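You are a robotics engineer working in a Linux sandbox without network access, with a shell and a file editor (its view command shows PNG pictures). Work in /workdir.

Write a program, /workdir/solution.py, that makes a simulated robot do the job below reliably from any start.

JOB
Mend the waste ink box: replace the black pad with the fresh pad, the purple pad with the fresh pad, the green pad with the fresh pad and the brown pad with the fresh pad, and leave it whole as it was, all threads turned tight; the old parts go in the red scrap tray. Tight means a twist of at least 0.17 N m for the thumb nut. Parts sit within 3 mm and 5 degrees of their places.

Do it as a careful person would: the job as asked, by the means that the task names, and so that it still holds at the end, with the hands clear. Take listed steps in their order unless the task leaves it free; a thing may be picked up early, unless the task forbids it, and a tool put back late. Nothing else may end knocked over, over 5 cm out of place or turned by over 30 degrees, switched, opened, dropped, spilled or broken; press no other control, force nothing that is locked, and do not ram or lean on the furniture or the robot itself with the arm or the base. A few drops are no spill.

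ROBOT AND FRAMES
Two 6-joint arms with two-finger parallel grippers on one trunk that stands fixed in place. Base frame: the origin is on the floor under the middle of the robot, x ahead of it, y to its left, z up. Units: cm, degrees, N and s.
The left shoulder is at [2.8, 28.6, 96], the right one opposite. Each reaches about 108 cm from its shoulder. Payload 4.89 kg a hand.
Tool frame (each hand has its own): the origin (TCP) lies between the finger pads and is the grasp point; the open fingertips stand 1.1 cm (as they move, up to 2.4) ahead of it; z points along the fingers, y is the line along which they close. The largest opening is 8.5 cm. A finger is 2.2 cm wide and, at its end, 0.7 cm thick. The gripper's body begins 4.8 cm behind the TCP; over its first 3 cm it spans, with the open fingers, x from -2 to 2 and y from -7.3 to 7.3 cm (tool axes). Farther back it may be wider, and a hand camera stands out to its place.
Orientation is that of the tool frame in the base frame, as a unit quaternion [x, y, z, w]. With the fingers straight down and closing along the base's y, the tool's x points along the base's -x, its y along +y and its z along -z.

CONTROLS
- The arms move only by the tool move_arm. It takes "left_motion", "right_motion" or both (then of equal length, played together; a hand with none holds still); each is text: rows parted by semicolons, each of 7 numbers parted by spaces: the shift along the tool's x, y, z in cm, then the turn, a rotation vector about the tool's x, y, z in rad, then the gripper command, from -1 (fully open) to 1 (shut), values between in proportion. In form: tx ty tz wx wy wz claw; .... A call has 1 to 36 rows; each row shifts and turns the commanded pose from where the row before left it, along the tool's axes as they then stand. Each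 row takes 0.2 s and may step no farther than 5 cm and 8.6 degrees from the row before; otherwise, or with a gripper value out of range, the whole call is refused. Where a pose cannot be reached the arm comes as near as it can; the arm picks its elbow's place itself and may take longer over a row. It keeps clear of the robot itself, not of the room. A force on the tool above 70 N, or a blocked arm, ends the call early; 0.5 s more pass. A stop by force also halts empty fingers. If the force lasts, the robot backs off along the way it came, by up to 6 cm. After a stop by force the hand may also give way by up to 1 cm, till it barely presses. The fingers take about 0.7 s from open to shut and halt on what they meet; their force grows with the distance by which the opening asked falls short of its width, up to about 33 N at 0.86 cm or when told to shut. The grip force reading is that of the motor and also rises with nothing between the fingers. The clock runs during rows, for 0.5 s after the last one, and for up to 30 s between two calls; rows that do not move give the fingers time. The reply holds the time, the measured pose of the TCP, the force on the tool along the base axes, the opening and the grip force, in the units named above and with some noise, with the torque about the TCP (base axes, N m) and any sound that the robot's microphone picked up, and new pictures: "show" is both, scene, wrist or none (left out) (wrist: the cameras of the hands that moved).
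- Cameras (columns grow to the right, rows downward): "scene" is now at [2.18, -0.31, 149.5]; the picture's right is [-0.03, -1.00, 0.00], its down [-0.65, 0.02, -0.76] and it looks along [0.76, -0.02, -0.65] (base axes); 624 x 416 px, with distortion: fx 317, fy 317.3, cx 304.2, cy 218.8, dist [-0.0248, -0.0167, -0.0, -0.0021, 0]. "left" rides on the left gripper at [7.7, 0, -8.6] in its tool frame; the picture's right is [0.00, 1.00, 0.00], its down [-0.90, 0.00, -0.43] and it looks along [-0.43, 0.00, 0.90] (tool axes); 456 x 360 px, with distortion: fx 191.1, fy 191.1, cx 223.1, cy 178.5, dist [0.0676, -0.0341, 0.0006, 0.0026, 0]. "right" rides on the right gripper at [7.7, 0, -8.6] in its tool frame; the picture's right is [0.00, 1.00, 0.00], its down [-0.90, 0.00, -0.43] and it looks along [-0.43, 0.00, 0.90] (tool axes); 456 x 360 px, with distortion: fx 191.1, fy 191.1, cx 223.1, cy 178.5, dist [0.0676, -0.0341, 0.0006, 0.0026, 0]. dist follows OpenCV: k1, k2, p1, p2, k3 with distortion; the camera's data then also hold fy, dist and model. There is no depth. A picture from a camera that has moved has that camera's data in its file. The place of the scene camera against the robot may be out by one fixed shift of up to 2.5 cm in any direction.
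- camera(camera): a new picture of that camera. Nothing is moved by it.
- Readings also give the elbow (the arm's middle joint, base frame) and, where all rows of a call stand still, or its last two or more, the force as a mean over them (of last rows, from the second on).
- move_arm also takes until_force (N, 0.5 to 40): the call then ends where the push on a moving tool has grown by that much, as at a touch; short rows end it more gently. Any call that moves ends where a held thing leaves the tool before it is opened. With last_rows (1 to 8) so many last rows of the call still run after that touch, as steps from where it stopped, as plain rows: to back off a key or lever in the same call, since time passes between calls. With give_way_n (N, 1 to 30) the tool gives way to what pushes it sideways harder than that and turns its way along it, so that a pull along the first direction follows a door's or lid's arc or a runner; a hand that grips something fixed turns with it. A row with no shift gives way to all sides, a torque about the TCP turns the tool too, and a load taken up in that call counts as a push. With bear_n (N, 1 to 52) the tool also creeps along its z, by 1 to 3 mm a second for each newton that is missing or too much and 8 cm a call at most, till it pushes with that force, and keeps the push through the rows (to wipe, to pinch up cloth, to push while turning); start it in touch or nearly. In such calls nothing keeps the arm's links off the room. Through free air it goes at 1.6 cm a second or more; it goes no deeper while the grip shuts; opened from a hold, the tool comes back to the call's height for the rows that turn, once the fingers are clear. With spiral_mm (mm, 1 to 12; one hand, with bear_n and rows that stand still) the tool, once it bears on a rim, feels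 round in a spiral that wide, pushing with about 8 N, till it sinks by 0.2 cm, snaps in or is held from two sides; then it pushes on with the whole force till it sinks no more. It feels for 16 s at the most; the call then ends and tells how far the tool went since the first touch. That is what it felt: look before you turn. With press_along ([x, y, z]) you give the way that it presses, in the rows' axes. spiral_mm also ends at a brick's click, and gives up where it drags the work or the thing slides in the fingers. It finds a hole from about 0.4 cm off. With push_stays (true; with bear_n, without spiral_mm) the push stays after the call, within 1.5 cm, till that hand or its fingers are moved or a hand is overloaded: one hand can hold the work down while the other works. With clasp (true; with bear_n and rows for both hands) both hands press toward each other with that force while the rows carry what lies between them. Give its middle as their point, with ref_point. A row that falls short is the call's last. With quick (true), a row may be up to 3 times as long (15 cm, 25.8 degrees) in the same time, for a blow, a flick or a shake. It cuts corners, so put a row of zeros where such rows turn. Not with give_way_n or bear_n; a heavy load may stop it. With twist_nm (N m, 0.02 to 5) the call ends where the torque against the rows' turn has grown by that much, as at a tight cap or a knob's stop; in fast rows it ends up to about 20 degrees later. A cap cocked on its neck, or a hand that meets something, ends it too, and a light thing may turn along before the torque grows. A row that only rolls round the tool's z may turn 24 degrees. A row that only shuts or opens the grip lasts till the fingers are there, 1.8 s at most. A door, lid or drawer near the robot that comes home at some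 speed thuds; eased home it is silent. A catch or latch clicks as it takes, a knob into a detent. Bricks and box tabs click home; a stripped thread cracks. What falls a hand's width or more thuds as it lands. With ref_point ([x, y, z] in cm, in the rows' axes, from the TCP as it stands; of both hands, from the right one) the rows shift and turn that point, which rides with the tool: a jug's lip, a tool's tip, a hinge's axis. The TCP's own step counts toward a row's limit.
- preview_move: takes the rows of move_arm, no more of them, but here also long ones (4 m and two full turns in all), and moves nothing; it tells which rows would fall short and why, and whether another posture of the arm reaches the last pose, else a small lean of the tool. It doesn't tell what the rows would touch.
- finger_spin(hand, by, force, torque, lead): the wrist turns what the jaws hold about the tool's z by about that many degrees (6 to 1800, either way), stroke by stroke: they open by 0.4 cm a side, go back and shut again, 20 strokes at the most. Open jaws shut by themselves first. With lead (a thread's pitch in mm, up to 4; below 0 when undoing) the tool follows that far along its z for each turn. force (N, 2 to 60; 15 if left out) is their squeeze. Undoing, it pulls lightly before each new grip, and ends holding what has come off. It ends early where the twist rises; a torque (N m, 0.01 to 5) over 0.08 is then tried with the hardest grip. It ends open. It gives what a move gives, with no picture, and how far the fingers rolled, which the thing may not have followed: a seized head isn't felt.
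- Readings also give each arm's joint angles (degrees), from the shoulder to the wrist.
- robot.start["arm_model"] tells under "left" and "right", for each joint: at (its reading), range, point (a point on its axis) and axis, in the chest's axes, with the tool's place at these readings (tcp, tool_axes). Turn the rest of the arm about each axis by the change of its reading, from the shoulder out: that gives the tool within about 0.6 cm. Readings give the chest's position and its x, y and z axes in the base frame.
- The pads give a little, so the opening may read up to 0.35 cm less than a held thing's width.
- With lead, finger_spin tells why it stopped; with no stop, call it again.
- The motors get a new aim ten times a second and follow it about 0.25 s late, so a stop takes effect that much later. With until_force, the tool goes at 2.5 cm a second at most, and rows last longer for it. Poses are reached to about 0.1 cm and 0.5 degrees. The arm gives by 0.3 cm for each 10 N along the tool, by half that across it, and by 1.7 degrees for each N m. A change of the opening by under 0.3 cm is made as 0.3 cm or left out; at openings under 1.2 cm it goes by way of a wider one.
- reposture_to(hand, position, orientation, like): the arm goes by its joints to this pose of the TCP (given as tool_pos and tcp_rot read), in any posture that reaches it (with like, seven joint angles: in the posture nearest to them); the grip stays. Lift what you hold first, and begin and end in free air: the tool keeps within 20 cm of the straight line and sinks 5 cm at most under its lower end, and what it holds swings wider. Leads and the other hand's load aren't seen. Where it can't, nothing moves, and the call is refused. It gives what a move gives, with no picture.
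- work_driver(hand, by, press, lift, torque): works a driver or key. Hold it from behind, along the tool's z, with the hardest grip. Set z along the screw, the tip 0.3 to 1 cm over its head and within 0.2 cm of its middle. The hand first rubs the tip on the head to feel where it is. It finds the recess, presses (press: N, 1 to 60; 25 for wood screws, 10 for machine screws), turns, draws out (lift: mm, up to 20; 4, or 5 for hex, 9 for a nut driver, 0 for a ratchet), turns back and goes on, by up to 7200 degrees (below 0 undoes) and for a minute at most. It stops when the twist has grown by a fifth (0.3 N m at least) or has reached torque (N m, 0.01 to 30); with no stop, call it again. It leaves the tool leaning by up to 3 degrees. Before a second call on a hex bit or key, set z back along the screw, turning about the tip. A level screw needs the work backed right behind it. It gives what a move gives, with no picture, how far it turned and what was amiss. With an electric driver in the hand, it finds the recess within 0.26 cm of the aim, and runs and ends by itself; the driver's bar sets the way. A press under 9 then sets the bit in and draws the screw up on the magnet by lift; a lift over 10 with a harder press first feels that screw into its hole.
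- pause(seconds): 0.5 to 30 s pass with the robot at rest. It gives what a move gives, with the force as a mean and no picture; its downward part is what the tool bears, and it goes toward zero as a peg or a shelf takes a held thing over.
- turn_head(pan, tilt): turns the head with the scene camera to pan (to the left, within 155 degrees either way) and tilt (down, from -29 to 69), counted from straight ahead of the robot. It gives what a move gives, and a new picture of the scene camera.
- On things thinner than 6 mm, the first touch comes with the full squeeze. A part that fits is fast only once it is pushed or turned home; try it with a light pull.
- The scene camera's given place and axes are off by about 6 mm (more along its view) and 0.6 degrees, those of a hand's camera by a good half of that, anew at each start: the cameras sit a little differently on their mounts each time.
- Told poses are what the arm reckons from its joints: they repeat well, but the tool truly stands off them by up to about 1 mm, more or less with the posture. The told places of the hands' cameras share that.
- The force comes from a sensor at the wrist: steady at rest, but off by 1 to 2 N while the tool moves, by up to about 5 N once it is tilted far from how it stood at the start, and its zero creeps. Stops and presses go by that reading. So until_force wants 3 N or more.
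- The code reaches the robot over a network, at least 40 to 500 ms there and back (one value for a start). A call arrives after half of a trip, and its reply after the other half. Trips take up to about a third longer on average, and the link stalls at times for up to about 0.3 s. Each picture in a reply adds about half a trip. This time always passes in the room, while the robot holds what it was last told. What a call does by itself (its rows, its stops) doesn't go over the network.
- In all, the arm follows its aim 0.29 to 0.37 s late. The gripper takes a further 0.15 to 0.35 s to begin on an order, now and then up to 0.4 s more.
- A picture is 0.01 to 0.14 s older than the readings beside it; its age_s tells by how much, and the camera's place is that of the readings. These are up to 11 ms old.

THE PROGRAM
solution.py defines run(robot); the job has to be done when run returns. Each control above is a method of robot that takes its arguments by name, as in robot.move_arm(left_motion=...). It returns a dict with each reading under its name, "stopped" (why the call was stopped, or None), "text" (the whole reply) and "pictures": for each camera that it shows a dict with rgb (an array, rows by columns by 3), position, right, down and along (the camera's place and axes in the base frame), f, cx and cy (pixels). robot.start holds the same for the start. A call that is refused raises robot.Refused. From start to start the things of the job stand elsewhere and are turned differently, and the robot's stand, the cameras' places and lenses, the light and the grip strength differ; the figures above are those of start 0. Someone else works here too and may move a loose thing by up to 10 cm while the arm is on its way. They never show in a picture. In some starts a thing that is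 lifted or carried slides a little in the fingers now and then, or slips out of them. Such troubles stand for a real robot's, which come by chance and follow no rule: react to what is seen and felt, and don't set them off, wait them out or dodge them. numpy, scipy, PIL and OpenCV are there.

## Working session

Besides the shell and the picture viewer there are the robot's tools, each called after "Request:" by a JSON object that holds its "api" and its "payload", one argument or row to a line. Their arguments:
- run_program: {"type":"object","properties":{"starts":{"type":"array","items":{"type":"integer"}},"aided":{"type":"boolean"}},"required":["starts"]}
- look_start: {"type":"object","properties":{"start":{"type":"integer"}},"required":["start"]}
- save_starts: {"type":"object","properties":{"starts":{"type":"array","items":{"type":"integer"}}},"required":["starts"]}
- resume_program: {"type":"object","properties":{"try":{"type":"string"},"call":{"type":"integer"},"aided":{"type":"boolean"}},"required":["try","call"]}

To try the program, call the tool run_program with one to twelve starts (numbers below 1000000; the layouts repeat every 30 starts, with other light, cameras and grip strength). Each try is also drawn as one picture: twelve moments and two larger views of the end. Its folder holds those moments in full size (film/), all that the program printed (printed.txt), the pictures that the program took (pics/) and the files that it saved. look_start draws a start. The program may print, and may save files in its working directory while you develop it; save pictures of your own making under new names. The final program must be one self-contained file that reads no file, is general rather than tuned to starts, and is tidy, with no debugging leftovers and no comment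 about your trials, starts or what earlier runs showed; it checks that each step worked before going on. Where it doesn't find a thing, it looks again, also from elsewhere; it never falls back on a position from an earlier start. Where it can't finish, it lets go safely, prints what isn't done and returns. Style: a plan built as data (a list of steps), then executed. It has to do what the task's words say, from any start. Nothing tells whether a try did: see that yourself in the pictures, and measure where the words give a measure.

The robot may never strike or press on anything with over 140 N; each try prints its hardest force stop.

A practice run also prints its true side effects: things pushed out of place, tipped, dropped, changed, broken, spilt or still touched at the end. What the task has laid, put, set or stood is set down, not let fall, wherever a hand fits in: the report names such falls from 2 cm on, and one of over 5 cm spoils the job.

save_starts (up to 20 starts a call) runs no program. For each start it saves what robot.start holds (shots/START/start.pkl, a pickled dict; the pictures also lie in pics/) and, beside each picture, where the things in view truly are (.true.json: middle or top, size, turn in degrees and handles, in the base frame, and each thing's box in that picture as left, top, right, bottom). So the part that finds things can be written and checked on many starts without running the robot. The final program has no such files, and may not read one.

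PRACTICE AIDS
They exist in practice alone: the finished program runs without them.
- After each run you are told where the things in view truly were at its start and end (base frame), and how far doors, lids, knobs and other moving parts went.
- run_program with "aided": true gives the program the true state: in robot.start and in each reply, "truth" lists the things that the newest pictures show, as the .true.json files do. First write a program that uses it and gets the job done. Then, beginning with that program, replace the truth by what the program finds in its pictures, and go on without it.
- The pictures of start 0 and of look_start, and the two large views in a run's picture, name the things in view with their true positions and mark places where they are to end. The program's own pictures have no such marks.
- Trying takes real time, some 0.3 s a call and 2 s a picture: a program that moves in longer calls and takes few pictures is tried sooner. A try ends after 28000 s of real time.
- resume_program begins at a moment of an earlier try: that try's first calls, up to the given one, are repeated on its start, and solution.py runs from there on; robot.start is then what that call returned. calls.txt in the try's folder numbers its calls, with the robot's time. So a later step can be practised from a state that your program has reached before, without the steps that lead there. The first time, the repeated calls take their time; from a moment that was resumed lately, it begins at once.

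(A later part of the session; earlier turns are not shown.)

View /workdir/tmp/a.png

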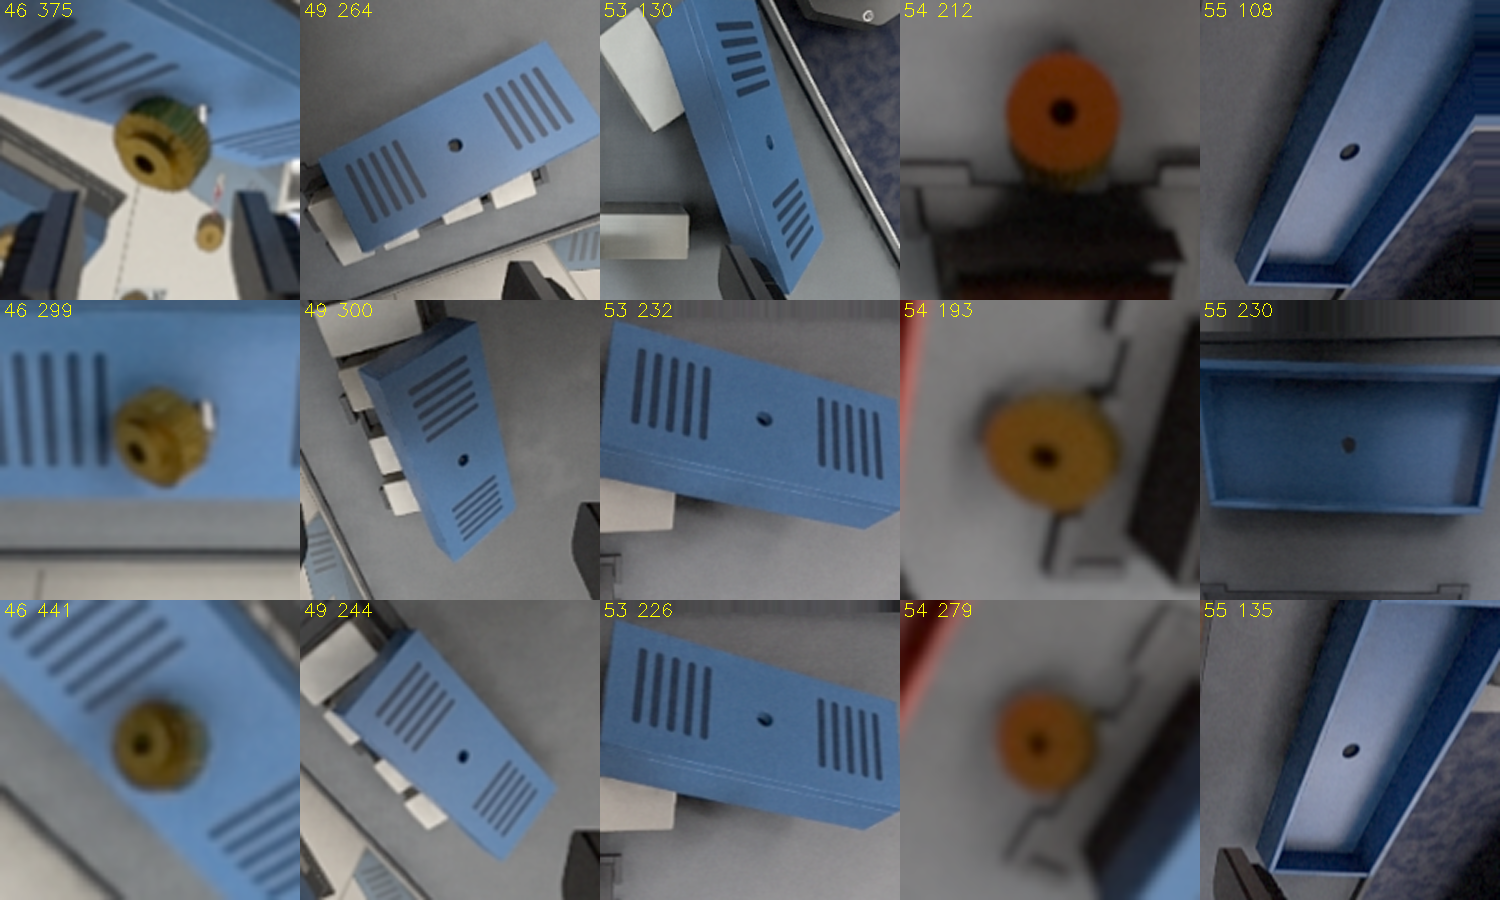

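```bash
cd /workdir && wc -l src/*.py && cat build.py && python3 build.py && wc -l solution.py && cat src/a_geom.py src/b_shapes.py
```

```text
  113 src/a_geom.py
  121 src/b_shapes.py
  220 src/c_vision.py
  221 src/d_things.py
   37 src/e_calib.py
  113 src/f_arm.py
  254 src/g_bench.py
  130 src/g_watch.py
  421 src/h_job.py
   35 src/i_plan.py
 1665 total
import glob,sys
src=''.join(open(f).read() for f in sorted(glob.glob('/workdir/src/[a-i]_*.py')))
open('/workdir/clean.py','w').write(src)
extra=''.join('\n\n'+open(f).read() for f in sys.argv[1:])
open('/workdir/solution.py','w').write(src+extra)
1665 solution.py
"""Mends the waste ink box: nut and cover off, four pads exchanged, cover and nut on again."""

import itertools
from collections import namedtuple
from dataclasses import dataclass
from functools import lru_cache

import cv2
import numpy as np
from scipy.optimize import least_squares
from scipy.spatial.transform import Rotation

# ------------------------------------------------------------------ geometry
# Poses are 4 x 4 matrices (or stacks of them); lengths in cm, angles in degrees.

UP = np.array([0.0, 0.0, 1.0])
FINGERS_DOWN = np.diag([-1.0, 1.0, -1.0, 1.0])


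def shift(x=0.0, y=0.0, z=0.0):
    x, y, z = np.broadcast_arrays(x, y, z)
    pose = np.tile(np.eye(4), x.shape + (1, 1))
    pose[..., :3, 3] = np.stack([x, y, z], -1)
    return pose


def turn(axis, degrees):
    """A turn about axis 0, 1 or 2."""
    angle = np.radians(np.asarray(degrees, float))
    pose = np.tile(np.eye(4), angle.shape + (1, 1))
    i, j = (axis + 1) % 3, (axis + 2) % 3
    pose[..., i, i] = pose[..., j, j] = np.cos(angle)
    pose[..., j, i] = np.sin(angle)
    pose[..., i, j] = -np.sin(angle)
    return pose


def nudge(six):
    """The pose given by a shift and a rotation vector in radians."""
    pose = shift(*six[:3])
    pose[:3, :3] = cv2.Rodrigues(np.array(six[3:], float))[0]
    return pose


def inverse(pose):
    back = np.array(pose, float)
    back[..., :3, :3] = np.swapaxes(pose[..., :3, :3], -1, -2)
    back[..., :3, 3] = -np.einsum("...ij,...j->...i", back[..., :3, :3], pose[..., :3, 3])
    return back


def carry(pose, points):
    """Points (n x 3) of the pose's frame, in the frame that the pose is given in."""
    return points @ np.swapaxes(pose[..., :3, :3], -1, -2) + pose[..., None, :3, 3]


def place_of(pose):
    return pose[..., :3, 3]


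def raised(pose, height):
    return shift(z=height) @ pose


def gap(a, b):
    return np.linalg.norm(place_of(a) - place_of(b), axis=-1)


def angle_between(a, b):
    trace = np.einsum("...ij,...ij->...", a[..., :3, :3], b[..., :3, :3])
    return np.degrees(np.arccos(np.clip((trace - 1) / 2, -1, 1)))


def tool_pose(point, yaw=0.0, tilt=0.0):
    """Fingers down at a point, turned by yaw, then leant away from the camera's side by tilt."""
    return shift(*np.moveaxis(np.asarray(point, float), -1, 0)) @ turn(2, yaw) @ turn(1, -np.asarray(tilt)) @ FINGERS_DOWN


def yaw_of(tool):
    """The tool's turn about the vertical, whatever its lean."""
    m = tool @ FINGERS_DOWN
    return np.degrees(np.arctan2(m[..., 1, 0] - m[..., 0, 1], m[..., 0, 0] + m[..., 1, 1]))


def blend(start, end, shares):
    """Tool poses on the way from start to end; the yaw never wraps round behind the wrist."""
    shares = np.asarray(shares, float)[:, None]
    yaws = np.array([yaw_of(start), yaw_of(end)])
    leans = Rotation.from_matrix((np.stack([start, end]) @ FINGERS_DOWN @ turn(2, -yaws))[:, :3, :3]).as_rotvec()
    poses = shift(*(place_of(start) * (1 - shares) + place_of(end) * shares).T)
    poses[:, :3, :3] = Rotation.from_rotvec(leans[0] * (1 - shares) + leans[1] * shares).as_matrix()
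    return poses @ turn(2, yaws[0] + (yaws[1] - yaws[0]) * shares[:, 0]) @ FINGERS_DOWN


def line(start, end, stride, degrees=8.0):
    """Evenly spaced tool poses after start, up to end."""
    swing = max(abs(yaw_of(end) - yaw_of(start)), angle_between(start, end))
    count = max(1, int(np.ceil(max(gap(start, end) / stride, swing / degrees))))
    while True:
        poses = blend(start, end, np.arange(count + 1) / count)
        if angle_between(poses[:-1], poses[1:]).max() <= degrees + 0.01:
            return poses[1:]
        count += 1


def ramp(value, low, high):
    return np.clip((value - low) / (high - low), 0.0, 1.0)


def grid(*axes):
    """All combinations of the values, one flat array for each axis."""
    return [a.ravel() for a in np.meshgrid(*axes, indexing="ij")]

# -------------------------------------------------------------------- shapes

class Block:
    """A solid block that is in the way of sight, and of hands, which keep a margin from it."""

    def __init__(self, pose, size, margin=0.15):
        self.back, self.half, self.margin = inverse(pose), np.asarray(size, float) / 2, margin
        extent = np.abs(pose[:3, :3]) @ self.half
        self.low, self.high = place_of(pose) - extent, place_of(pose) + extent

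    def distance(self, points):
        over = np.abs(points @ self.back[:3, :3].T + self.back[:3, 3]) - self.half
        return np.linalg.norm(np.maximum(over, 0), axis=-1) + np.minimum(over.max(-1), 0)

    def hides(self, eye, points):
        """Whether the block lies between the eye and each point."""
        start = self.back[:3, :3] @ eye + self.back[:3, 3]
        way = (points - eye) @ self.back[:3, :3].T + 1e-9
        near, far = (-self.half - start) / way, (self.half - start) / way
        enter, leave = np.minimum(near, far).max(-1), np.maximum(near, far).min(-1)
        return (enter < leave) & (enter > 0) & (enter < 1 - 0.15 / np.linalg.norm(way, axis=-1))


def room(points, blocks, enough=3.0):
    """For each set of points (sets x points x 3), the least room beyond the blocks' margins."""
    least = np.full(len(points), enough)
    low, high = points.min(0) - enough, points.max(0) + enough
    for block in blocks:
        near = ((low < block.high) & (high > block.low)).all(1)
        if near.any():
            least = np.minimum(least, block.distance(points[:, near]).min(1) - block.margin)
    return least


def skin(low, high, spacing):
    """Points on the surface of a block given by two opposite corners."""
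    axes = [np.linspace(a, b, max(2, int(np.ceil(abs(b - a) / spacing)) + 1)) for a, b in zip(low, high)]
    points = np.stack(grid(*axes), -1)
    return points[(np.isclose(points, low) | np.isclose(points, high)).any(1)]


class Shape:
    """What a thing looks like: points on its edges, with the faces that meet there, and on its faces."""

    def __init__(self, size, edges, faces):
        self.size = np.array(size, float)
        self.points, self.along, self.side_a, self.side_b = (np.array(part, float) for part in zip(*edges))
        self.spots, self.normals = (np.array(part, float) for part in zip(*faces))

    def edges(self):
        return self.points, self.along, self.side_a, self.side_b


def ring(radius, height, count, rim):
    """Edge points of a circle on an end face: its rim, or a hole in it."""
    face = UP * np.sign(height)
    for angle in np.arange(count) * 2 * np.pi / count:
        out = np.array([np.cos(angle), np.sin(angle), 0.0])
        yield out * radius + UP * height, np.cross(UP, out), face, out if rim else face


def cuboid(size, spacing, corner=0.3, hole=None):
    half, axes, edges, faces = np.array(size) / 2, np.eye(3), [], []
    for i, j, k in ((0, 1, 2), (1, 2, 0), (2, 0, 1)):
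        reach = half[i] - min(corner, half[i] / 3)
        for a, b, t in itertools.product((-1, 1), (-1, 1), np.linspace(-reach, reach, max(2, round(size[i] / spacing)))):
            edges.append((axes[i] * t + (a * axes[j] + b * axes[k]) * half, axes[i], a * axes[j], b * axes[k]))
        for a, u, v in itertools.product((-1, 1), (-0.7, -0.25, 0.25, 0.7), (-0.7, 0.0, 0.7)):
            faces.append(((a * axes[k] + u * axes[i] + v * axes[j]) * half, a * axes[k]))
    if hole:
        edges += ring(hole, half[2], 8, rim=False)
    return Shape(size, edges, faces)


WHEEL_MIDDLE, BOSS_RADIUS, HOLE_RADIUS = 0.2, 0.75, 0.28


def thumb_nut(size, spacing):
    """A wheel with a boss under it, and a hole through both."""
    radius, half, count = size[0] / 2, size[2] / 2, round(13 / spacing ** 0.5)
    wheel = (2 * WHEEL_MIDDLE - half, half)
    edges = [edge for z in wheel for edge in ring(radius, z, count, True)]
    edges += [edge for z in (-half, half) for edge in ring(HOLE_RADIUS, z, count // 3, False)]
    edges += ring(BOSS_RADIUS, -half, count // 2, False)
    faces = [(point, face) for z in wheel for point, _, face, _ in ring(0.65 * radius, z, 8, False)]
    faces += [(point, out) for point, _, _, out in ring(radius, WHEEL_MIDDLE, 12, True)]
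    return Shape(size, edges, faces)


# ----------------------------------------------------------------- the hand
# Sizes in the tool's frame.

WIDEST = 8.5
FINGER_HALF = 1.1


def fingertip(opening):
    """How far the fingertips stand ahead of the TCP: they swing on links of 5.68 cm."""
    return np.sqrt(5.68 ** 2 - (opening / 2 - 0.55) ** 2) - 3.21


def hand_parts(opening):
    """Opposite corners of the blocks that make up the fingers and the palm."""
    tip, inner = fingertip(opening), opening / 2
    parts = [((-0.9, -4.0, -7.8), (0.9, 4.0, -4.8))]
    for side in (-1, 1):
        parts += [((-FINGER_HALF, side * inner, tip - 3.8), (FINGER_HALF, side * (inner + 0.75), tip)),
                  ((-1.3, side * inner, tip - 5.5), (1.3, side * (inner + 1.9), tip - 3.5)),
                  ((-1.8, side * inner, -7.8), (1.8, side * (inner / 3 + 5.9), tip - 5.5))]
    return parts


@lru_cache(maxsize=None)
def hand_skin(*openings):
    """Points on the fingers at these openings, and on the palm, the wrist and the camera."""
    points = [skin(low, high, 0.8 if high[0] == FINGER_HALF else 2.2) for opening in openings for low, high in hand_parts(opening)]
    points.append(skin((6.2, -1.6, -10.8), (9.8, 1.6, -7.6), 1.8))
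    points += [[point for point, *_ in ring(4.8, z, 10, False)] for z in (-8.0, -11.0, -15.0, -20.0)]
    return np.unique(np.vstack(points), axis=0)
```

```bash
cd /workdir && cat src/c_vision.py
```

```text
# -------------------------------------------------------------------- vision

def sample(image, pixels):
    """The image's values at pixels of any shape, interpolated."""
    flat = np.ascontiguousarray(pixels, np.float32).reshape(-1, 2)
    count = len(flat)
    rows = np.resize(flat, (count // 4096 + 1, min(count + 1, 4096), 2))
    values = cv2.remap(image, rows, None, cv2.INTER_LINEAR, borderMode=cv2.BORDER_REPLICATE)
    return values.reshape((-1,) + image.shape[2:])[:count].reshape(pixels.shape[:-1] + image.shape[2:])


class Mount:
    """What carries a camera: where the box stands by its readings, and how the camera sits off its told place."""

    def __init__(self):
        self.frame, self.fix = np.eye(4), np.eye(4)


class View:
    """A picture, with its camera's place and the fingers that hide part of it."""

    def __init__(self, picture, mount, tool=None, opening=WIDEST):
        self.told = shift(*picture["position"])
        self.told[:3, :3] = np.stack([picture["right"], picture["down"], picture["along"]], 1)
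        self.mount = mount
        self.focal = np.array([picture["f"], picture.get("fy", picture["f"])])
        self.centre = np.array([picture["cx"], picture["cy"]])
        self.lens = np.array(picture.get("dist", np.zeros(5)), float)
        self.rgb = cv2.GaussianBlur(np.asarray(picture["rgb"], np.float32), (0, 0), 0.7)
        self.extent = np.array(self.rgb.shape[1::-1])
        self.grey, self.tints = np.full(3, np.median(self.rgb)), {}
        dx, dy = (cv2.Sobel(self.rgb, cv2.CV_32F, a, b, scale=1 / 8) for a, b in ((1, 0), (0, 1)))
        self.slope_x, self.slope_y = dx, dy
        xx, xy, yy = (dx * dx).mean(2), (dx * dy).mean(2), (dy * dy).mean(2)
        self.grain = max(0.5, float(np.sqrt(np.percentile(xx + yy, 40))))
        self.lines = np.dstack([xx - yy, 2 * xy]) / (xx + yy + (1.0 + 1.5 * self.grain) ** 2)[..., None]
        self.clear = np.ones(self.rgb.shape[:2], np.float32)
        self.clear[:3] = self.clear[-3:] = self.clear[:, :3] = self.clear[:, -3:] = 0
        if tool is not None:
            for low, high in hand_parts(opening):
                outline = self.project(carry(inverse(self.pose) @ tool, skin(low, high, 1.0)))
                outline = outline[outline[:, 0] > -999]
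                if len(outline) > 2:
                    cv2.fillConvexPoly(self.clear, cv2.convexHull(outline.round().astype(np.int32)), 0)
            self.clear = cv2.erode(self.clear, np.ones((5, 5)))

    @property
    def pose(self):
        return inverse(self.mount.frame) @ self.told @ self.mount.fix

    def project(self, points):
        """Pixels of points in the camera's frame; far outside for what the lens doesn't take in."""
        k1, k2, p1, p2, k3 = self.lens
        depth = np.maximum(points[..., 2], 1e-3)
        x, y = points[..., 0] / depth, points[..., 1] / depth
        r2 = np.minimum(x * x + y * y, 99.0)
        gain = 1 + r2 * (k1 + r2 * (k2 + r2 * k3))
        bent = np.stack([x * gain + 2 * p1 * x * y + p2 * (r2 + 2 * x * x),
                         y * gain + 2 * p2 * x * y + p1 * (r2 + 2 * y * y)], -1)
        taken = r2 < 1.25 * ((self.extent / 2 / self.focal) ** 2).sum()
        return np.where(taken[..., None], bent * self.focal + self.centre, -1000.0)

    def pixels(self, points):
        back = inverse(self.pose)
        return self.project(points @ back[:3, :3].T + back[:3, 3])

    def shows(self, points, blocks=()):
        """Whether points lie in the picture, with neither fingers nor blocks before them."""
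        seen = sample(self.clear, self.pixels(points)) > 0.9
        for block in blocks:
            seen &= ~block.hides(place_of(self.pose), points)
        return seen

    def balance(self, points):
        """Takes the colour at these points, on the grey board, as the measure for all others."""
        colours = sample(self.rgb, self.pixels(points))[self.shows(points)]
        dull = colours[np.ptp(colours, axis=1) < 0.3 * colours.max(1) + 4]
        if len(dull) > 10:
            self.grey = np.median(dull, 0) + 1

    def tint(self, colour):
        """Two maps from 0 to 1: how well each pixel shows the named colour, and whether it lies next to it."""
        if colour not in self.tints:
            shade = max(1.0, 0.42 * np.percentile(self.rgb, 95) / self.grey.mean())     # a board in shadow is no measure for black
            grey = self.grey * (shade if colour == "black" else 1.0)
            shown = COLOURS[colour](*np.moveaxis(np.log((self.rgb + 6) / (grey + 6)), -1, 0)).astype(np.float32)
            self.tints[colour] = shown, ramp(cv2.dilate(cv2.blur(shown, (2, 2)), np.ones((5, 5))), 0.05, 0.4)
        return self.tints[colour]

    def likeness(self, colour, pixels):
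        return sample(self.tint(colour)[0], pixels)

    def adjoins(self, colour, pixels):
        return 0.3 + 0.7 * sample(self.tint(colour)[1], pixels)

    def facing_edges(self, shape, poses, blocks):
        """Edge points of the shape at these poses, their directions, and whether they are turned to the camera and in view."""
        turned = np.swapaxes(poses[..., :3, :3], -1, -2)
        points = carry(poses, shape.points)
        sight = carry(inverse(poses), place_of(self.pose)[None]) - shape.points
        facing = np.maximum((sight * shape.side_a).sum(-1), (sight * shape.side_b).sum(-1)) > 0
        return points, shape.along @ turned, facing, facing & self.shows(points, blocks)

    def across(self, points, along):
        """Pixels of edge points, and the unit vectors across the edges in the picture."""
        pixels = self.pixels(points)
        run = self.pixels(points + 0.05 * along) - pixels
        return pixels, np.stack([-run[..., 1], run[..., 0]], -1) / (np.linalg.norm(run, axis=-1, keepdims=True) + 1e-9)

    def outline_match(self, shape, colour, poses, blocks=()):
        """For each pose, how well the picture's lines run along the shape's edges."""
        points, along, facing, seen = self.facing_edges(shape, poses, blocks)
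        pixels, normal = self.across(points, along)
        lines = sample(self.lines, pixels)
        agree = lines[..., 0] * (normal[..., 0] ** 2 - normal[..., 1] ** 2) + lines[..., 1] * 2 * normal.prod(-1)
        return (agree * self.adjoins(colour, pixels) * seen).sum(-1) / (0.6 * seen.sum(-1) + 0.4 * facing.sum(-1) + 1e-9)

    def colour_match(self, shape, colour, poses, blocks=()):
        """For each pose, how well the faces in view show the colour; those on top count most."""
        points = carry(poses, shape.spots)
        normals = shape.normals @ np.swapaxes(poses[..., :3, :3], -1, -2)
        sight = place_of(self.pose) - points
        weight = np.maximum((sight * normals).sum(-1) / np.linalg.norm(sight, axis=-1), 0)
        weight = weight * self.shows(points, blocks) * (0.3 + np.maximum(normals[..., 2], 0))
        return (weight * self.likeness(colour, self.pixels(points))).sum(-1) / (weight.sum(-1) + 1e-3)

    def nearest_edges(self, pixels, normal, reach):
        """How far along the normals the picture's edges lie, and how surely (0 where there is none)."""
        steps = np.arange(-reach - 1.0, reach + 1.01, 0.25)
        run = np.stack([normal[:, 1], -normal[:, 0]], -1)
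        at = (pixels[:, None, None] + steps[:, None, None] * normal[:, None, None]
              + np.array([-1.3, 0.0, 1.3])[:, None] * run[:, None, None])
        slope = (sample(self.slope_x, at) * normal[:, 0, None, None, None]
                 + sample(self.slope_y, at) * normal[:, 1, None, None, None]).mean(2)
        strength = cv2.GaussianBlur(np.sqrt((slope ** 2).mean(-1)), (9, 1), 1.6)
        before, here, after = strength[:, :-2], strength[:, 1:-1], strength[:, 2:]
        sure = here ** 2 / (here ** 2 + (0.8 + 1.2 * self.grain) ** 2)
        merit = (sure * here ** 0.3 * np.exp(-(steps[1:-1] / reach) ** 2)
                 * (here >= before) * (here > after) * (np.abs(steps[1:-1]) <= reach))
        pick = np.arange(len(pixels)), merit.argmax(1)
        bend = np.minimum(before[pick] - 2 * here[pick] + after[pick], -1e-6)
        offset = steps[1:-1][pick[1]] + 0.25 * np.clip(0.5 * (before[pick] - after[pick]) / bend, -0.5, 0.5)
        return offset, sure[pick] * (merit[pick] > 0)

    def merit(self, shape, colour, pose, blocks=()):
        """How well the picture bears a pose out, from 0 to 1: edges in all directions, above all on top, and the colour by them."""
        points, along, facing, seen = self.facing_edges(shape, pose, blocks)
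        if seen.sum() < 8:
            return 0.0
        weights = 0.3 + 0.7 * np.maximum(shape.side_a @ pose[2, :3], shape.side_b @ pose[2, :3]).clip(0)
        pixels, normal = self.across(points[seen], along[seen])
        offset, sure = self.nearest_edges(pixels, normal, 1.5)
        met = sure * np.exp(-(offset / 1.1) ** 2) * self.adjoins(colour, pixels)
        weighted = normal.T * weights[seen]
        worst = np.linalg.eigvals(np.linalg.solve(weighted @ normal + np.eye(2), (weighted * met) @ normal)).real.min()
        hue, share = self.colour_match(shape, colour, pose, blocks), weights[seen].sum() / weights[facing].sum()
        return ((np.average(met, weights=weights[seen]) + worst) / 2
                * (0.4 + 0.6 * ramp(hue, 0.1, 0.7)) * (0.5 + 0.5 * ramp(share, 0.15, 0.6)))


# Each takes the logarithms of red, green and blue against those of the board.
COLOURS = {
    "white": lambda r, g, b: ramp(g, -0.15, 0.4) * ramp(r - g, 0.35, 0.2) * ramp(g - b, 0.55, 0.35) * ramp(b - r, 0.25, 0.1),
    "blue": lambda r, g, b: ramp(b - r, 0.2, 0.5),
    "yellow": lambda r, g, b: ramp(g - b, 0.3, 0.6) * ramp(r - g, -0.25, -0.05) * ramp(r - g, 0.8, 0.6),
    "red": lambda r, g, b: ramp(r - g - np.abs(g - b), 0.15, 0.45),
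    "black": lambda r, g, b: ramp(g, -0.15, -0.45) * ramp(np.abs(r - g) + np.abs(b - g), 0.4, 0.2),
    "purple": lambda r, g, b: ramp(np.minimum(r, b) - g, 0.1, 0.3),
    "green": lambda r, g, b: ramp(g - np.maximum(r, b), 0.08, 0.25),
    "brown": lambda r, g, b: ramp(r - g, 0.15, 0.3) * ramp(g - b, 0.1, 0.25) * ramp(r - g, 0.85, 0.6),
}


def fit_edges(scene, doubt, reaches, first=None):
    """Finds the numbers that lay shapes best on the edges in pictures.

    scene(numbers) lists (view, shape, pose, blocks); doubt is each number's likely distance from 0.
    Returns the numbers and the share of the edges in view that were met."""
    numbers = np.zeros(len(doubt)) if first is None else first
    met = 0.0
    for reach in reaches:
        aims = []
        for view, shape, pose, blocks in scene(numbers):
            points, along, _, seen = view.facing_edges(shape, pose, blocks)
            pixels, normal = view.across(points[seen], along[seen])
            offset, sure = view.nearest_edges(pixels, normal, reach) if seen.any() else (np.zeros(0), np.zeros(0))
            aims.append((shape.points[seen], pixels + offset[:, None] * normal, normal, sure))

        def misses(trial):
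            return np.concatenate([((view.pixels(carry(pose, points)) - edge) * normal).sum(-1)
                                   for (view, _, pose, _), (points, edge, normal, _) in zip(scene(trial), aims)])

        sure = np.concatenate([aim[3] for aim in aims])
        if len(sure) < 8:
            return numbers, 0.0
        miss = misses(numbers)
        slopes = np.stack([(misses(numbers + step) - miss) / step.sum() for step in np.diag(doubt) * 0.01], 1)
        change = np.zeros(len(doubt))
        for width in (reach, reach / 2, reach / 3, reach / 4):
            weight = sure / (1 + ((miss + slopes @ change) / width) ** 2) / 0.8 ** 2
            change = -np.linalg.solve(slopes.T @ (weight[:, None] * slopes) + np.diag(1 / np.square(doubt)),
                                      slopes.T @ (weight * miss) + numbers / np.square(doubt))
        numbers = numbers + change
        met = float((sure * np.exp(-((miss + slopes @ change) / 0.9) ** 2)).mean())
    return numbers, met


def settle(view, shape, pose, doubt, blocks=(), frame=None):
    """Refines a pose from a picture. doubt is in cm and degrees along the frame's axes, about the thing's middle."""
    pivot = np.eye(4) if frame is None else frame.copy()
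    pivot[:3, 3] = place_of(pose)
    rest = inverse(pivot) @ pose
    doubt = np.array(doubt) * np.repeat([1.0, np.pi / 180], 3)
    free = np.eye(6)[:, doubt > 0]

    def scene(numbers):
        return [(view, shape, pivot @ nudge(free @ numbers) @ rest, blocks)]

    return scene(fit_edges(scene, doubt[doubt > 0], (4.0, 3.0, 2.0, 1.5))[0])[0][2]
```

```bash
cd /workdir && cat src/d_things.py src/e_calib.py
```

```text
# ------------------------------------------------------------------- the kit
# Work is done in the box's frame: its origin lies on the board under the stud, x points away from
# the robot and y along the box.

BENCH_HEIGHT = 74.6                      # a first guess for the board's face; it is measured by touch
BOARD_LOW, BOARD_HIGH = np.array([-15.5, -30.5]), np.array([8.5, 30.5])
RIM_HEIGHT = 2.6
STUD_TOP = 6.1
TRAY_FLOOR = 0.4
BAYS = shift(0, [-5.35, -2.2, 2.2, 5.35], 2.3)
COVER_SEAT = shift(0, 0, 3.65)
NUT_SEAT = shift(0, 0, 5.4)
PITCH = 0.1
THREAD_START = 0.65                      # how far above its seat the nut meets the thread
UPRIGHT, OVERTURNED, ON_FLANK, ON_END = np.eye(4), turn(0, 180), turn(0, 90), turn(1, 90)
HALF_TURNS = np.array([UPRIGHT, turn(2, 180), OVERTURNED, turn(1, 180)])
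SIDEWAYS = np.concatenate([turn(0, [90, 270]), turn(1, [90, 270])])
LIES = np.array([UPRIGHT, OVERTURNED, *SIDEWAYS])

BOARD = Block(shift(0, 0, -5), (200, 200, 10), 0.1)
BACKDROP = [Block(shift(9.2, 0, 0) @ turn(1, 15.6) @ shift(10, 0, 0), (20, 200, 200), 0.8),     # the leaning leaflet
            Block(shift(23, -60, 0), (20, 82, 80), 0.5), Block(shift(23, 63, 0), (20, 82, 80), 0.5)]
FITTINGS = [Block(shift(0, 0, RIM_HEIGHT / 2), (5.8, 14, RIM_HEIGHT)),
            Block(shift(0, 0, 0.45), (8.8, 17.4, 0.9)),
            Block(shift(0, 0, STUD_TOP / 2), (0.5, 0.5, STUD_TOP), 0.1),
            *[Block(shift(x, 0, 0.45), (0.5, 62, 0.9)) for x in (BOARD_LOW[0] - 0.25, BOARD_HIGH[0] + 0.25)],
            *[Block(shift(-3.5, y, 0.45), (25, 0.5, 0.9)) for y in (BOARD_LOW[1] - 0.25, BOARD_HIGH[1] + 0.25)]]


def board_points(spacing):
    return np.stack(grid(*[np.arange(low, high, spacing) for low, high in zip(BOARD_LOW, BOARD_HIGH)], [0.0]), -1)


class Kind:
    """A sort of thing, with its size and looks.

    rests, leans, seats: how it can lie flat, how propped against something, and where in the box.
    twins: the turns that leave it the same.
    bites, pinch: how far down its sides the fingers reach, and to what share of its width they are told to shut.
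    slack: how far above a seat the hand may be stopped though the thing is in it, having slid in the fingers."""

    def __init__(self, size, shape, spacing, rests=(UPRIGHT,), leans=(), seats=(), twins=(UPRIGHT,), bites=(), pinch=0.9, slack=0.0):
        self.size, self.rests, self.leans, self.seats, self.twins = np.array(size), rests, leans, seats, np.array(twins)
        self.bites, self.pinch, self.slack = bites, pinch, slack
        self.fine, self.coarse = shape(size, spacing), shape(size, 2.5 * spacing)
        self.skin, self.corners = (skin(-self.size / 2, self.size / 2, step) for step in (0.85, 99))

    def height(self, pose):
        return np.abs(pose[..., 2, :3]) @ self.size

    def gripped(self, width):
        """About how wide the fingers stand once they hold it."""
        return width * (1 + self.pinch) / 2


SLANTS = np.arange(15.0, 76.0, 15.0)
PAD = Kind((5.0, 2.5, 3.8), cuboid, 0.35, (UPRIGHT, ON_FLANK, ON_END), [*turn(0, SLANTS), *turn(1, SLANTS), *turn(0, SLANTS) @ ON_END],
           BAYS, HALF_TURNS, bites=(2.1, 1.35), pinch=0.6, slack=1.4)
COVER = Kind((5.8, 14.0, 2.1), lambda size, spacing: cuboid(size, spacing, 0.5, hole=0.36), 0.5,
             leans=[*turn(0, [8, 16, 24]), *turn(1, [10, 20, 30, 40])], seats=[COVER_SEAT], bites=(1.7,), slack=0.9)
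NUT = Kind((2.4, 2.4, 1.4), thumb_nut, 0.3, (UPRIGHT, ON_FLANK), turn(0, SLANTS),
           [*raised(NUT_SEAT, np.array([0.0, THREAD_START, 1.4])), NUT_SEAT @ OVERTURNED],
           turn(2, np.arange(0, 360, 30)), bites=(1.13,), pinch=0.75, slack=0.4)
TRAY = Kind((19.0, 15.0, 2.8), cuboid, 1.0)


def wedged_in(bay):
    """Poses of a pad that has fallen into a bay on end or aslant."""
    along, height, slant = grid(np.arange(-2.1, 2.2, 0.3), np.arange(0.3, 2.5, 0.3), np.arange(10.0, 171.0, 10.0))
    poses = bay @ shift(along, 0, height) @ turn(1, slant)
    x, _, z = np.moveaxis(carry(poses, PAD.skin), -1, 0)
    fit = ((np.abs(x) < 2.8) | (z > RIM_HEIGHT - 0.2)).all(1) & (z.min(1) > 0.2) & (z.min(1) < RIM_HEIGHT)
    return poses[fit]


# Merits of a sighting: enough to end a search, to leave out unlikely poses, for a new place, and for a known one.
CERTAIN, GOOD, FOUND, STILL_THERE = 0.6, 0.55, 0.47, 0.3


@dataclass(eq=False)
class Thing:
    name: str
    kind: Kind
    colour: str
    pose: np.ndarray = None              # where it was last known to be
    lost: bool = True
    sought: bool = False                 # lost lately or seen in doubt, and not yet looked for everywhere
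    merit: float = 0.0                   # of its last sighting
    held: bool = False
    stuck: bool = False                  # known to lie where only a hand can get it out, whatever pictures suggest
    phantoms: tuple = ()                 # poses in which it was seen in doubt and then missed

    def lose(self):
        if 0.0 < self.merit < CERTAIN:
            self.phantoms += (self.pose,)
        self.lost = self.sought = not self.stuck
        self.merit = 0.0

    def find(self, pose, merit=1.0):
        """Takes a sighting over: of two poses that look the same the one nearer to the last known, and the seat if it is in one."""
        if self.pose is not None:
            pose = pose @ HALF_TURNS[angle_between(pose @ HALF_TURNS[:2], self.pose).argmin()]
        self.sought = (self.lost or self.sought) and merit < CERTAIN
        self.pose, self.lost, self.merit = pose, False, merit
        for seat in filter(self.sits, self.kind.seats):
            self.pose, self.sought = seat @ self.kind.twins[angle_between(pose, seat @ self.kind.twins).argmin()], False

    def in_box(self):
        return not self.lost and not self.held and (np.abs(place_of(self.pose)[:2]) < (2.0, 6.5)).all()

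    def sits(self, seat):
        """Whether the thing is in the seat; the walls of a seat leave less play than a picture does."""
        return (not self.lost and not self.held and gap(self.pose, seat) < 0.4
                and angle_between(self.pose, seat @ self.kind.twins).min() < 5.0)

    def underside(self):
        return self.pose[2, 3] - self.kind.height(self.pose) / 2

    def lie(self):
        """The turn that has the same side up as the thing."""
        return LIES[(LIES[:, 2, :3] @ self.pose[2, :3]).argmax()]

    def blocks(self):
        if self.kind is not TRAY:
            return [Block(self.pose, self.kind.size, 0.1 if self.in_box() else 0.3)]
        length, width, height = TRAY.size
        return [Block(self.pose @ shift(z=(TRAY_FLOOR - height) / 2), (length, width, TRAY_FLOOR), 0.1),
                *[Block(self.pose @ shift(x=side * (length - 0.9) / 2), (0.9, width, height), 0.3) for side in (-1, 1)],
                *[Block(self.pose @ shift(y=side * (width - 0.9) / 2), (length, 0.9, height), 0.3) for side in (-1, 1)]]


# ------------------------------------------------------------ finding things

def best_apart(poses, scores, count, apart):
    """The best poses, leaving out near copies of better ones."""
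    chosen, scores = [], np.array(scores, float)
    while len(chosen) < count and len(scores) and scores.max() > -np.inf:
        best = poses[scores.argmax()]
        chosen.append(best)
        alike = np.abs((poses[:, :3, :3] * best[:3, :3]).sum(1)).min(1) > 0.9
        scores[alike & (gap(poses, best) < apart)] = -np.inf
    return chosen


def overhang(view, colour, pose, blocks):
    """How surely the cover's colour goes on past one of its ends in this pose: a slot in it can be mistaken for an end."""
    across, past = grid([-2.3, 0.0, 2.3], np.arange(0.7, 2.0, 0.3))
    beyond = np.stack([across, COVER.size[1] / 2 + past, 0 * past], -1)
    points = carry(pose @ HALF_TURNS[:2, None] @ shift(z=[-COVER.size[2] / 2, COVER.size[2] / 2]), beyond)
    return ramp((view.likeness(colour, view.pixels(points)) * view.shows(points, blocks)).min(1).mean(-1).max(), 0.15, 0.45)


def judge(view, kind, colour, pose, doubt, blocks=(), frame=None):
    """Refines a pose and tells, from 0 to 1, how well the picture bears it out."""
    pose = settle(view, kind.fine, pose, doubt, blocks, frame)
    trust = 1 - 0.7 * overhang(view, colour, pose, blocks) if kind is COVER else 1.0
    return trust * view.merit(kind.fine, colour, pose, blocks), pose


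def resting_poses(view, kind, colour, floor, rests, yaws, blocks=()):
    """The poses in which a thing could rest on these floor points, as far as the picture shows its colour there."""
    poses = []
    around = np.array([[1, 0, 0], [-1, 0, 0], [0, 1, 0], [0, -1, 0]]) * kind.size[:2].min() * 0.3
    for rest in rests:
        height = kind.height(rest)
        tops = floor[:, None] + UP * height * 0.9 + around
        shown = (view.likeness(colour, view.pixels(tops)) * view.shows(tops, blocks)).mean(1)
        spots = floor[shown > 0.24] + UP * height / 2
        turns = turn(2, [0.0] if kind is NUT and rest is UPRIGHT else yaws) @ rest
        poses.append((shift(*spots.T)[:, None] @ turns).reshape(-1, 4, 4))
    return np.concatenate(poses)


def sightings(view, kind, colour, poses, doubt, blocks=(), frame=None, handicap=lambda poses: 0.0):
    """Tries the poses on a picture and refines the likeliest. Returns (merit, pose), the best first."""
    if not len(poses):
        return []
    batches = np.array_split(poses, len(poses) // 4000 + 1)
    rough = np.concatenate([view.outline_match(kind.coarse, colour, batch) - handicap(batch) for batch in batches])
    poses = poses[np.argsort(-rough)[:1500]]
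    scores = (view.outline_match(kind.coarse, colour, poses, blocks)
              + 0.4 * view.colour_match(kind.coarse, colour, poses, blocks) - handicap(poses))
    found = [judge(view, kind, colour, pose, doubt, blocks, frame) for pose in best_apart(poses, scores, 6 + len(batches) // 2, 0.8)]
    return sorted(found, key=lambda sighting: -sighting[0])


def tray_match(view, poses, blocks=()):
    """For each pose and each side of the tray: how well red lies just within the rim and not just outside it, and the share in view."""
    sides = turn(2, [0, 90, 180, 270]) @ shift(x=TRAY.size[[0, 1, 0, 1]] / 2, z=TRAY.size[2] / 2)
    along, off = grid(np.linspace(-5.5, 5.5, 8), [0.3, 0.7, 1.4])
    within, outside, below = (carry(poses[..., None, :, :] @ sides, np.stack(np.broadcast_arrays(x, along, z), -1))
                              for x, z in ((-off, -0.2), (off, -0.2), (off, -TRAY.size[2])))
    red = [view.likeness("red", view.pixels(points)) for points in (within, outside, below)]
    seen = view.shows(within, blocks) & view.shows(outside, blocks) & view.shows(below, blocks)
    return (red[0] * (1 - np.minimum(red[1], red[2])) * seen).sum(-1) / (seen.sum(-1) + 1e-9), seen.mean(-1)


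def tray_sighting(view, blocks):
    """The tray's pose, if the picture shows all four of its sides; else None."""
    poses = (shift(*(board_points(1.5) + UP * TRAY.size[2] / 2).T)[:, None] @ turn(2, np.arange(-90, 90, 10))).reshape(-1, 4, 4)
    for step in (0.6, 0.3, 0.12, 0.0):
        match, seen = tray_match(view, poses, blocks if step < 0.6 else ())
        best = (match * ramp(seen, 0.0, 0.3)).sum(-1).argmax()
        x, y, yaw = grid(*[np.arange(-3, 4) * step] * 3)
        pose, poses = poses[best], poses[best] @ shift(x, y) @ turn(2, 5 * yaw)
    return pose if match[best].min() > 0.55 and seen[best].min() > 0.3 else None


def box_guesses(view):
    """Rough frames for the shut box from the head's picture, the likeliest first."""
    frames = shift(*grid(np.arange(40.0, 105.0, 0.4), np.arange(-50.0, 50.0, 0.4), [BENCH_HEIGHT]))
    tops = carry(frames, np.array([[0, -3.5, 4.7], [0, 3.5, 4.7]]))
    frames = frames[(view.shows(tops) * view.likeness("blue", view.pixels(tops))).min(1) > 0.4]
    frames = (frames[:, None] @ turn(2, np.arange(-30.0, 31.0, 10.0))).reshape(-1, 4, 4)
    if not len(frames):
        return []
    covers = frames @ COVER_SEAT
    scores = (view.outline_match(COVER.coarse, "blue", covers) + view.colour_match(COVER.coarse, "blue", covers)
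              + 0.5 * view.colour_match(NUT.coarse, "yellow", frames @ NUT_SEAT))
    return best_apart(frames[scores > 1.15], scores[scores > 1.15], 2, 8.0)


def calibrate(views, mount, height_known):
    """Finds together the box's frame and how the camera truly sits on the hand, from views of the shut box.

    Both go into the mount. Returns the share of the edges that were met."""
    doubt = np.array([2, 2, 1e-3 if height_known else 1, 0.05, 0.1, 0.1, 0.5, 0.5, 0.7, 0.007, 0.007, 0.007])
    corners, guess = COVER.corners, mount.frame

    def adopt(numbers):
        mount.frame, mount.fix = guess @ nudge([*numbers[:3], 0, 0, numbers[3]]), nudge(numbers[6:])
        return shift(*numbers[4:6]) @ COVER_SEAT

    # First each view by itself, as the camera may be off by more than edges can be followed.
    seen = []
    for view in views:
        frames = shift(*grid(*[np.arange(-1.8, 1.81, 0.3)] * 3))
        scores = (view.outline_match(COVER.coarse, "blue", frames @ COVER_SEAT)
                  + view.outline_match(NUT.coarse, "yellow", frames @ NUT_SEAT))
        _, pose = max((judge(view, COVER, "blue", frame @ COVER_SEAT, (0.5, 0.5, 0.5, 0.5, 0.5, 3))
                       for frame in best_apart(frames, scores, 4, 0.5)), key=lambda sighting: sighting[0])
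        seen.append(carry(inverse(view.pose) @ pose, corners))

    def gaps(numbers):
        cover = adopt(numbers)
        misses = [(carry(inverse(view.pose) @ cover, corners) - points) / 0.3 for view, points in zip(views, seen)]
        return np.concatenate([np.ravel(misses), numbers / doubt])

    def scene(numbers):
        cover = adopt(numbers)
        return ([(view, COVER.fine, cover, [Block(NUT_SEAT, NUT.size + 0.2)]) for view in views]
                + [(view, NUT.fine, NUT_SEAT, []) for view in views])

    first = least_squares(gaps, np.zeros(len(doubt)), x_scale=doubt, loss="soft_l1").x
    numbers, met = fit_edges(scene, doubt, (3.0, 2.0, 1.5, 1.5), first)
    adopt(numbers)
    return met
```

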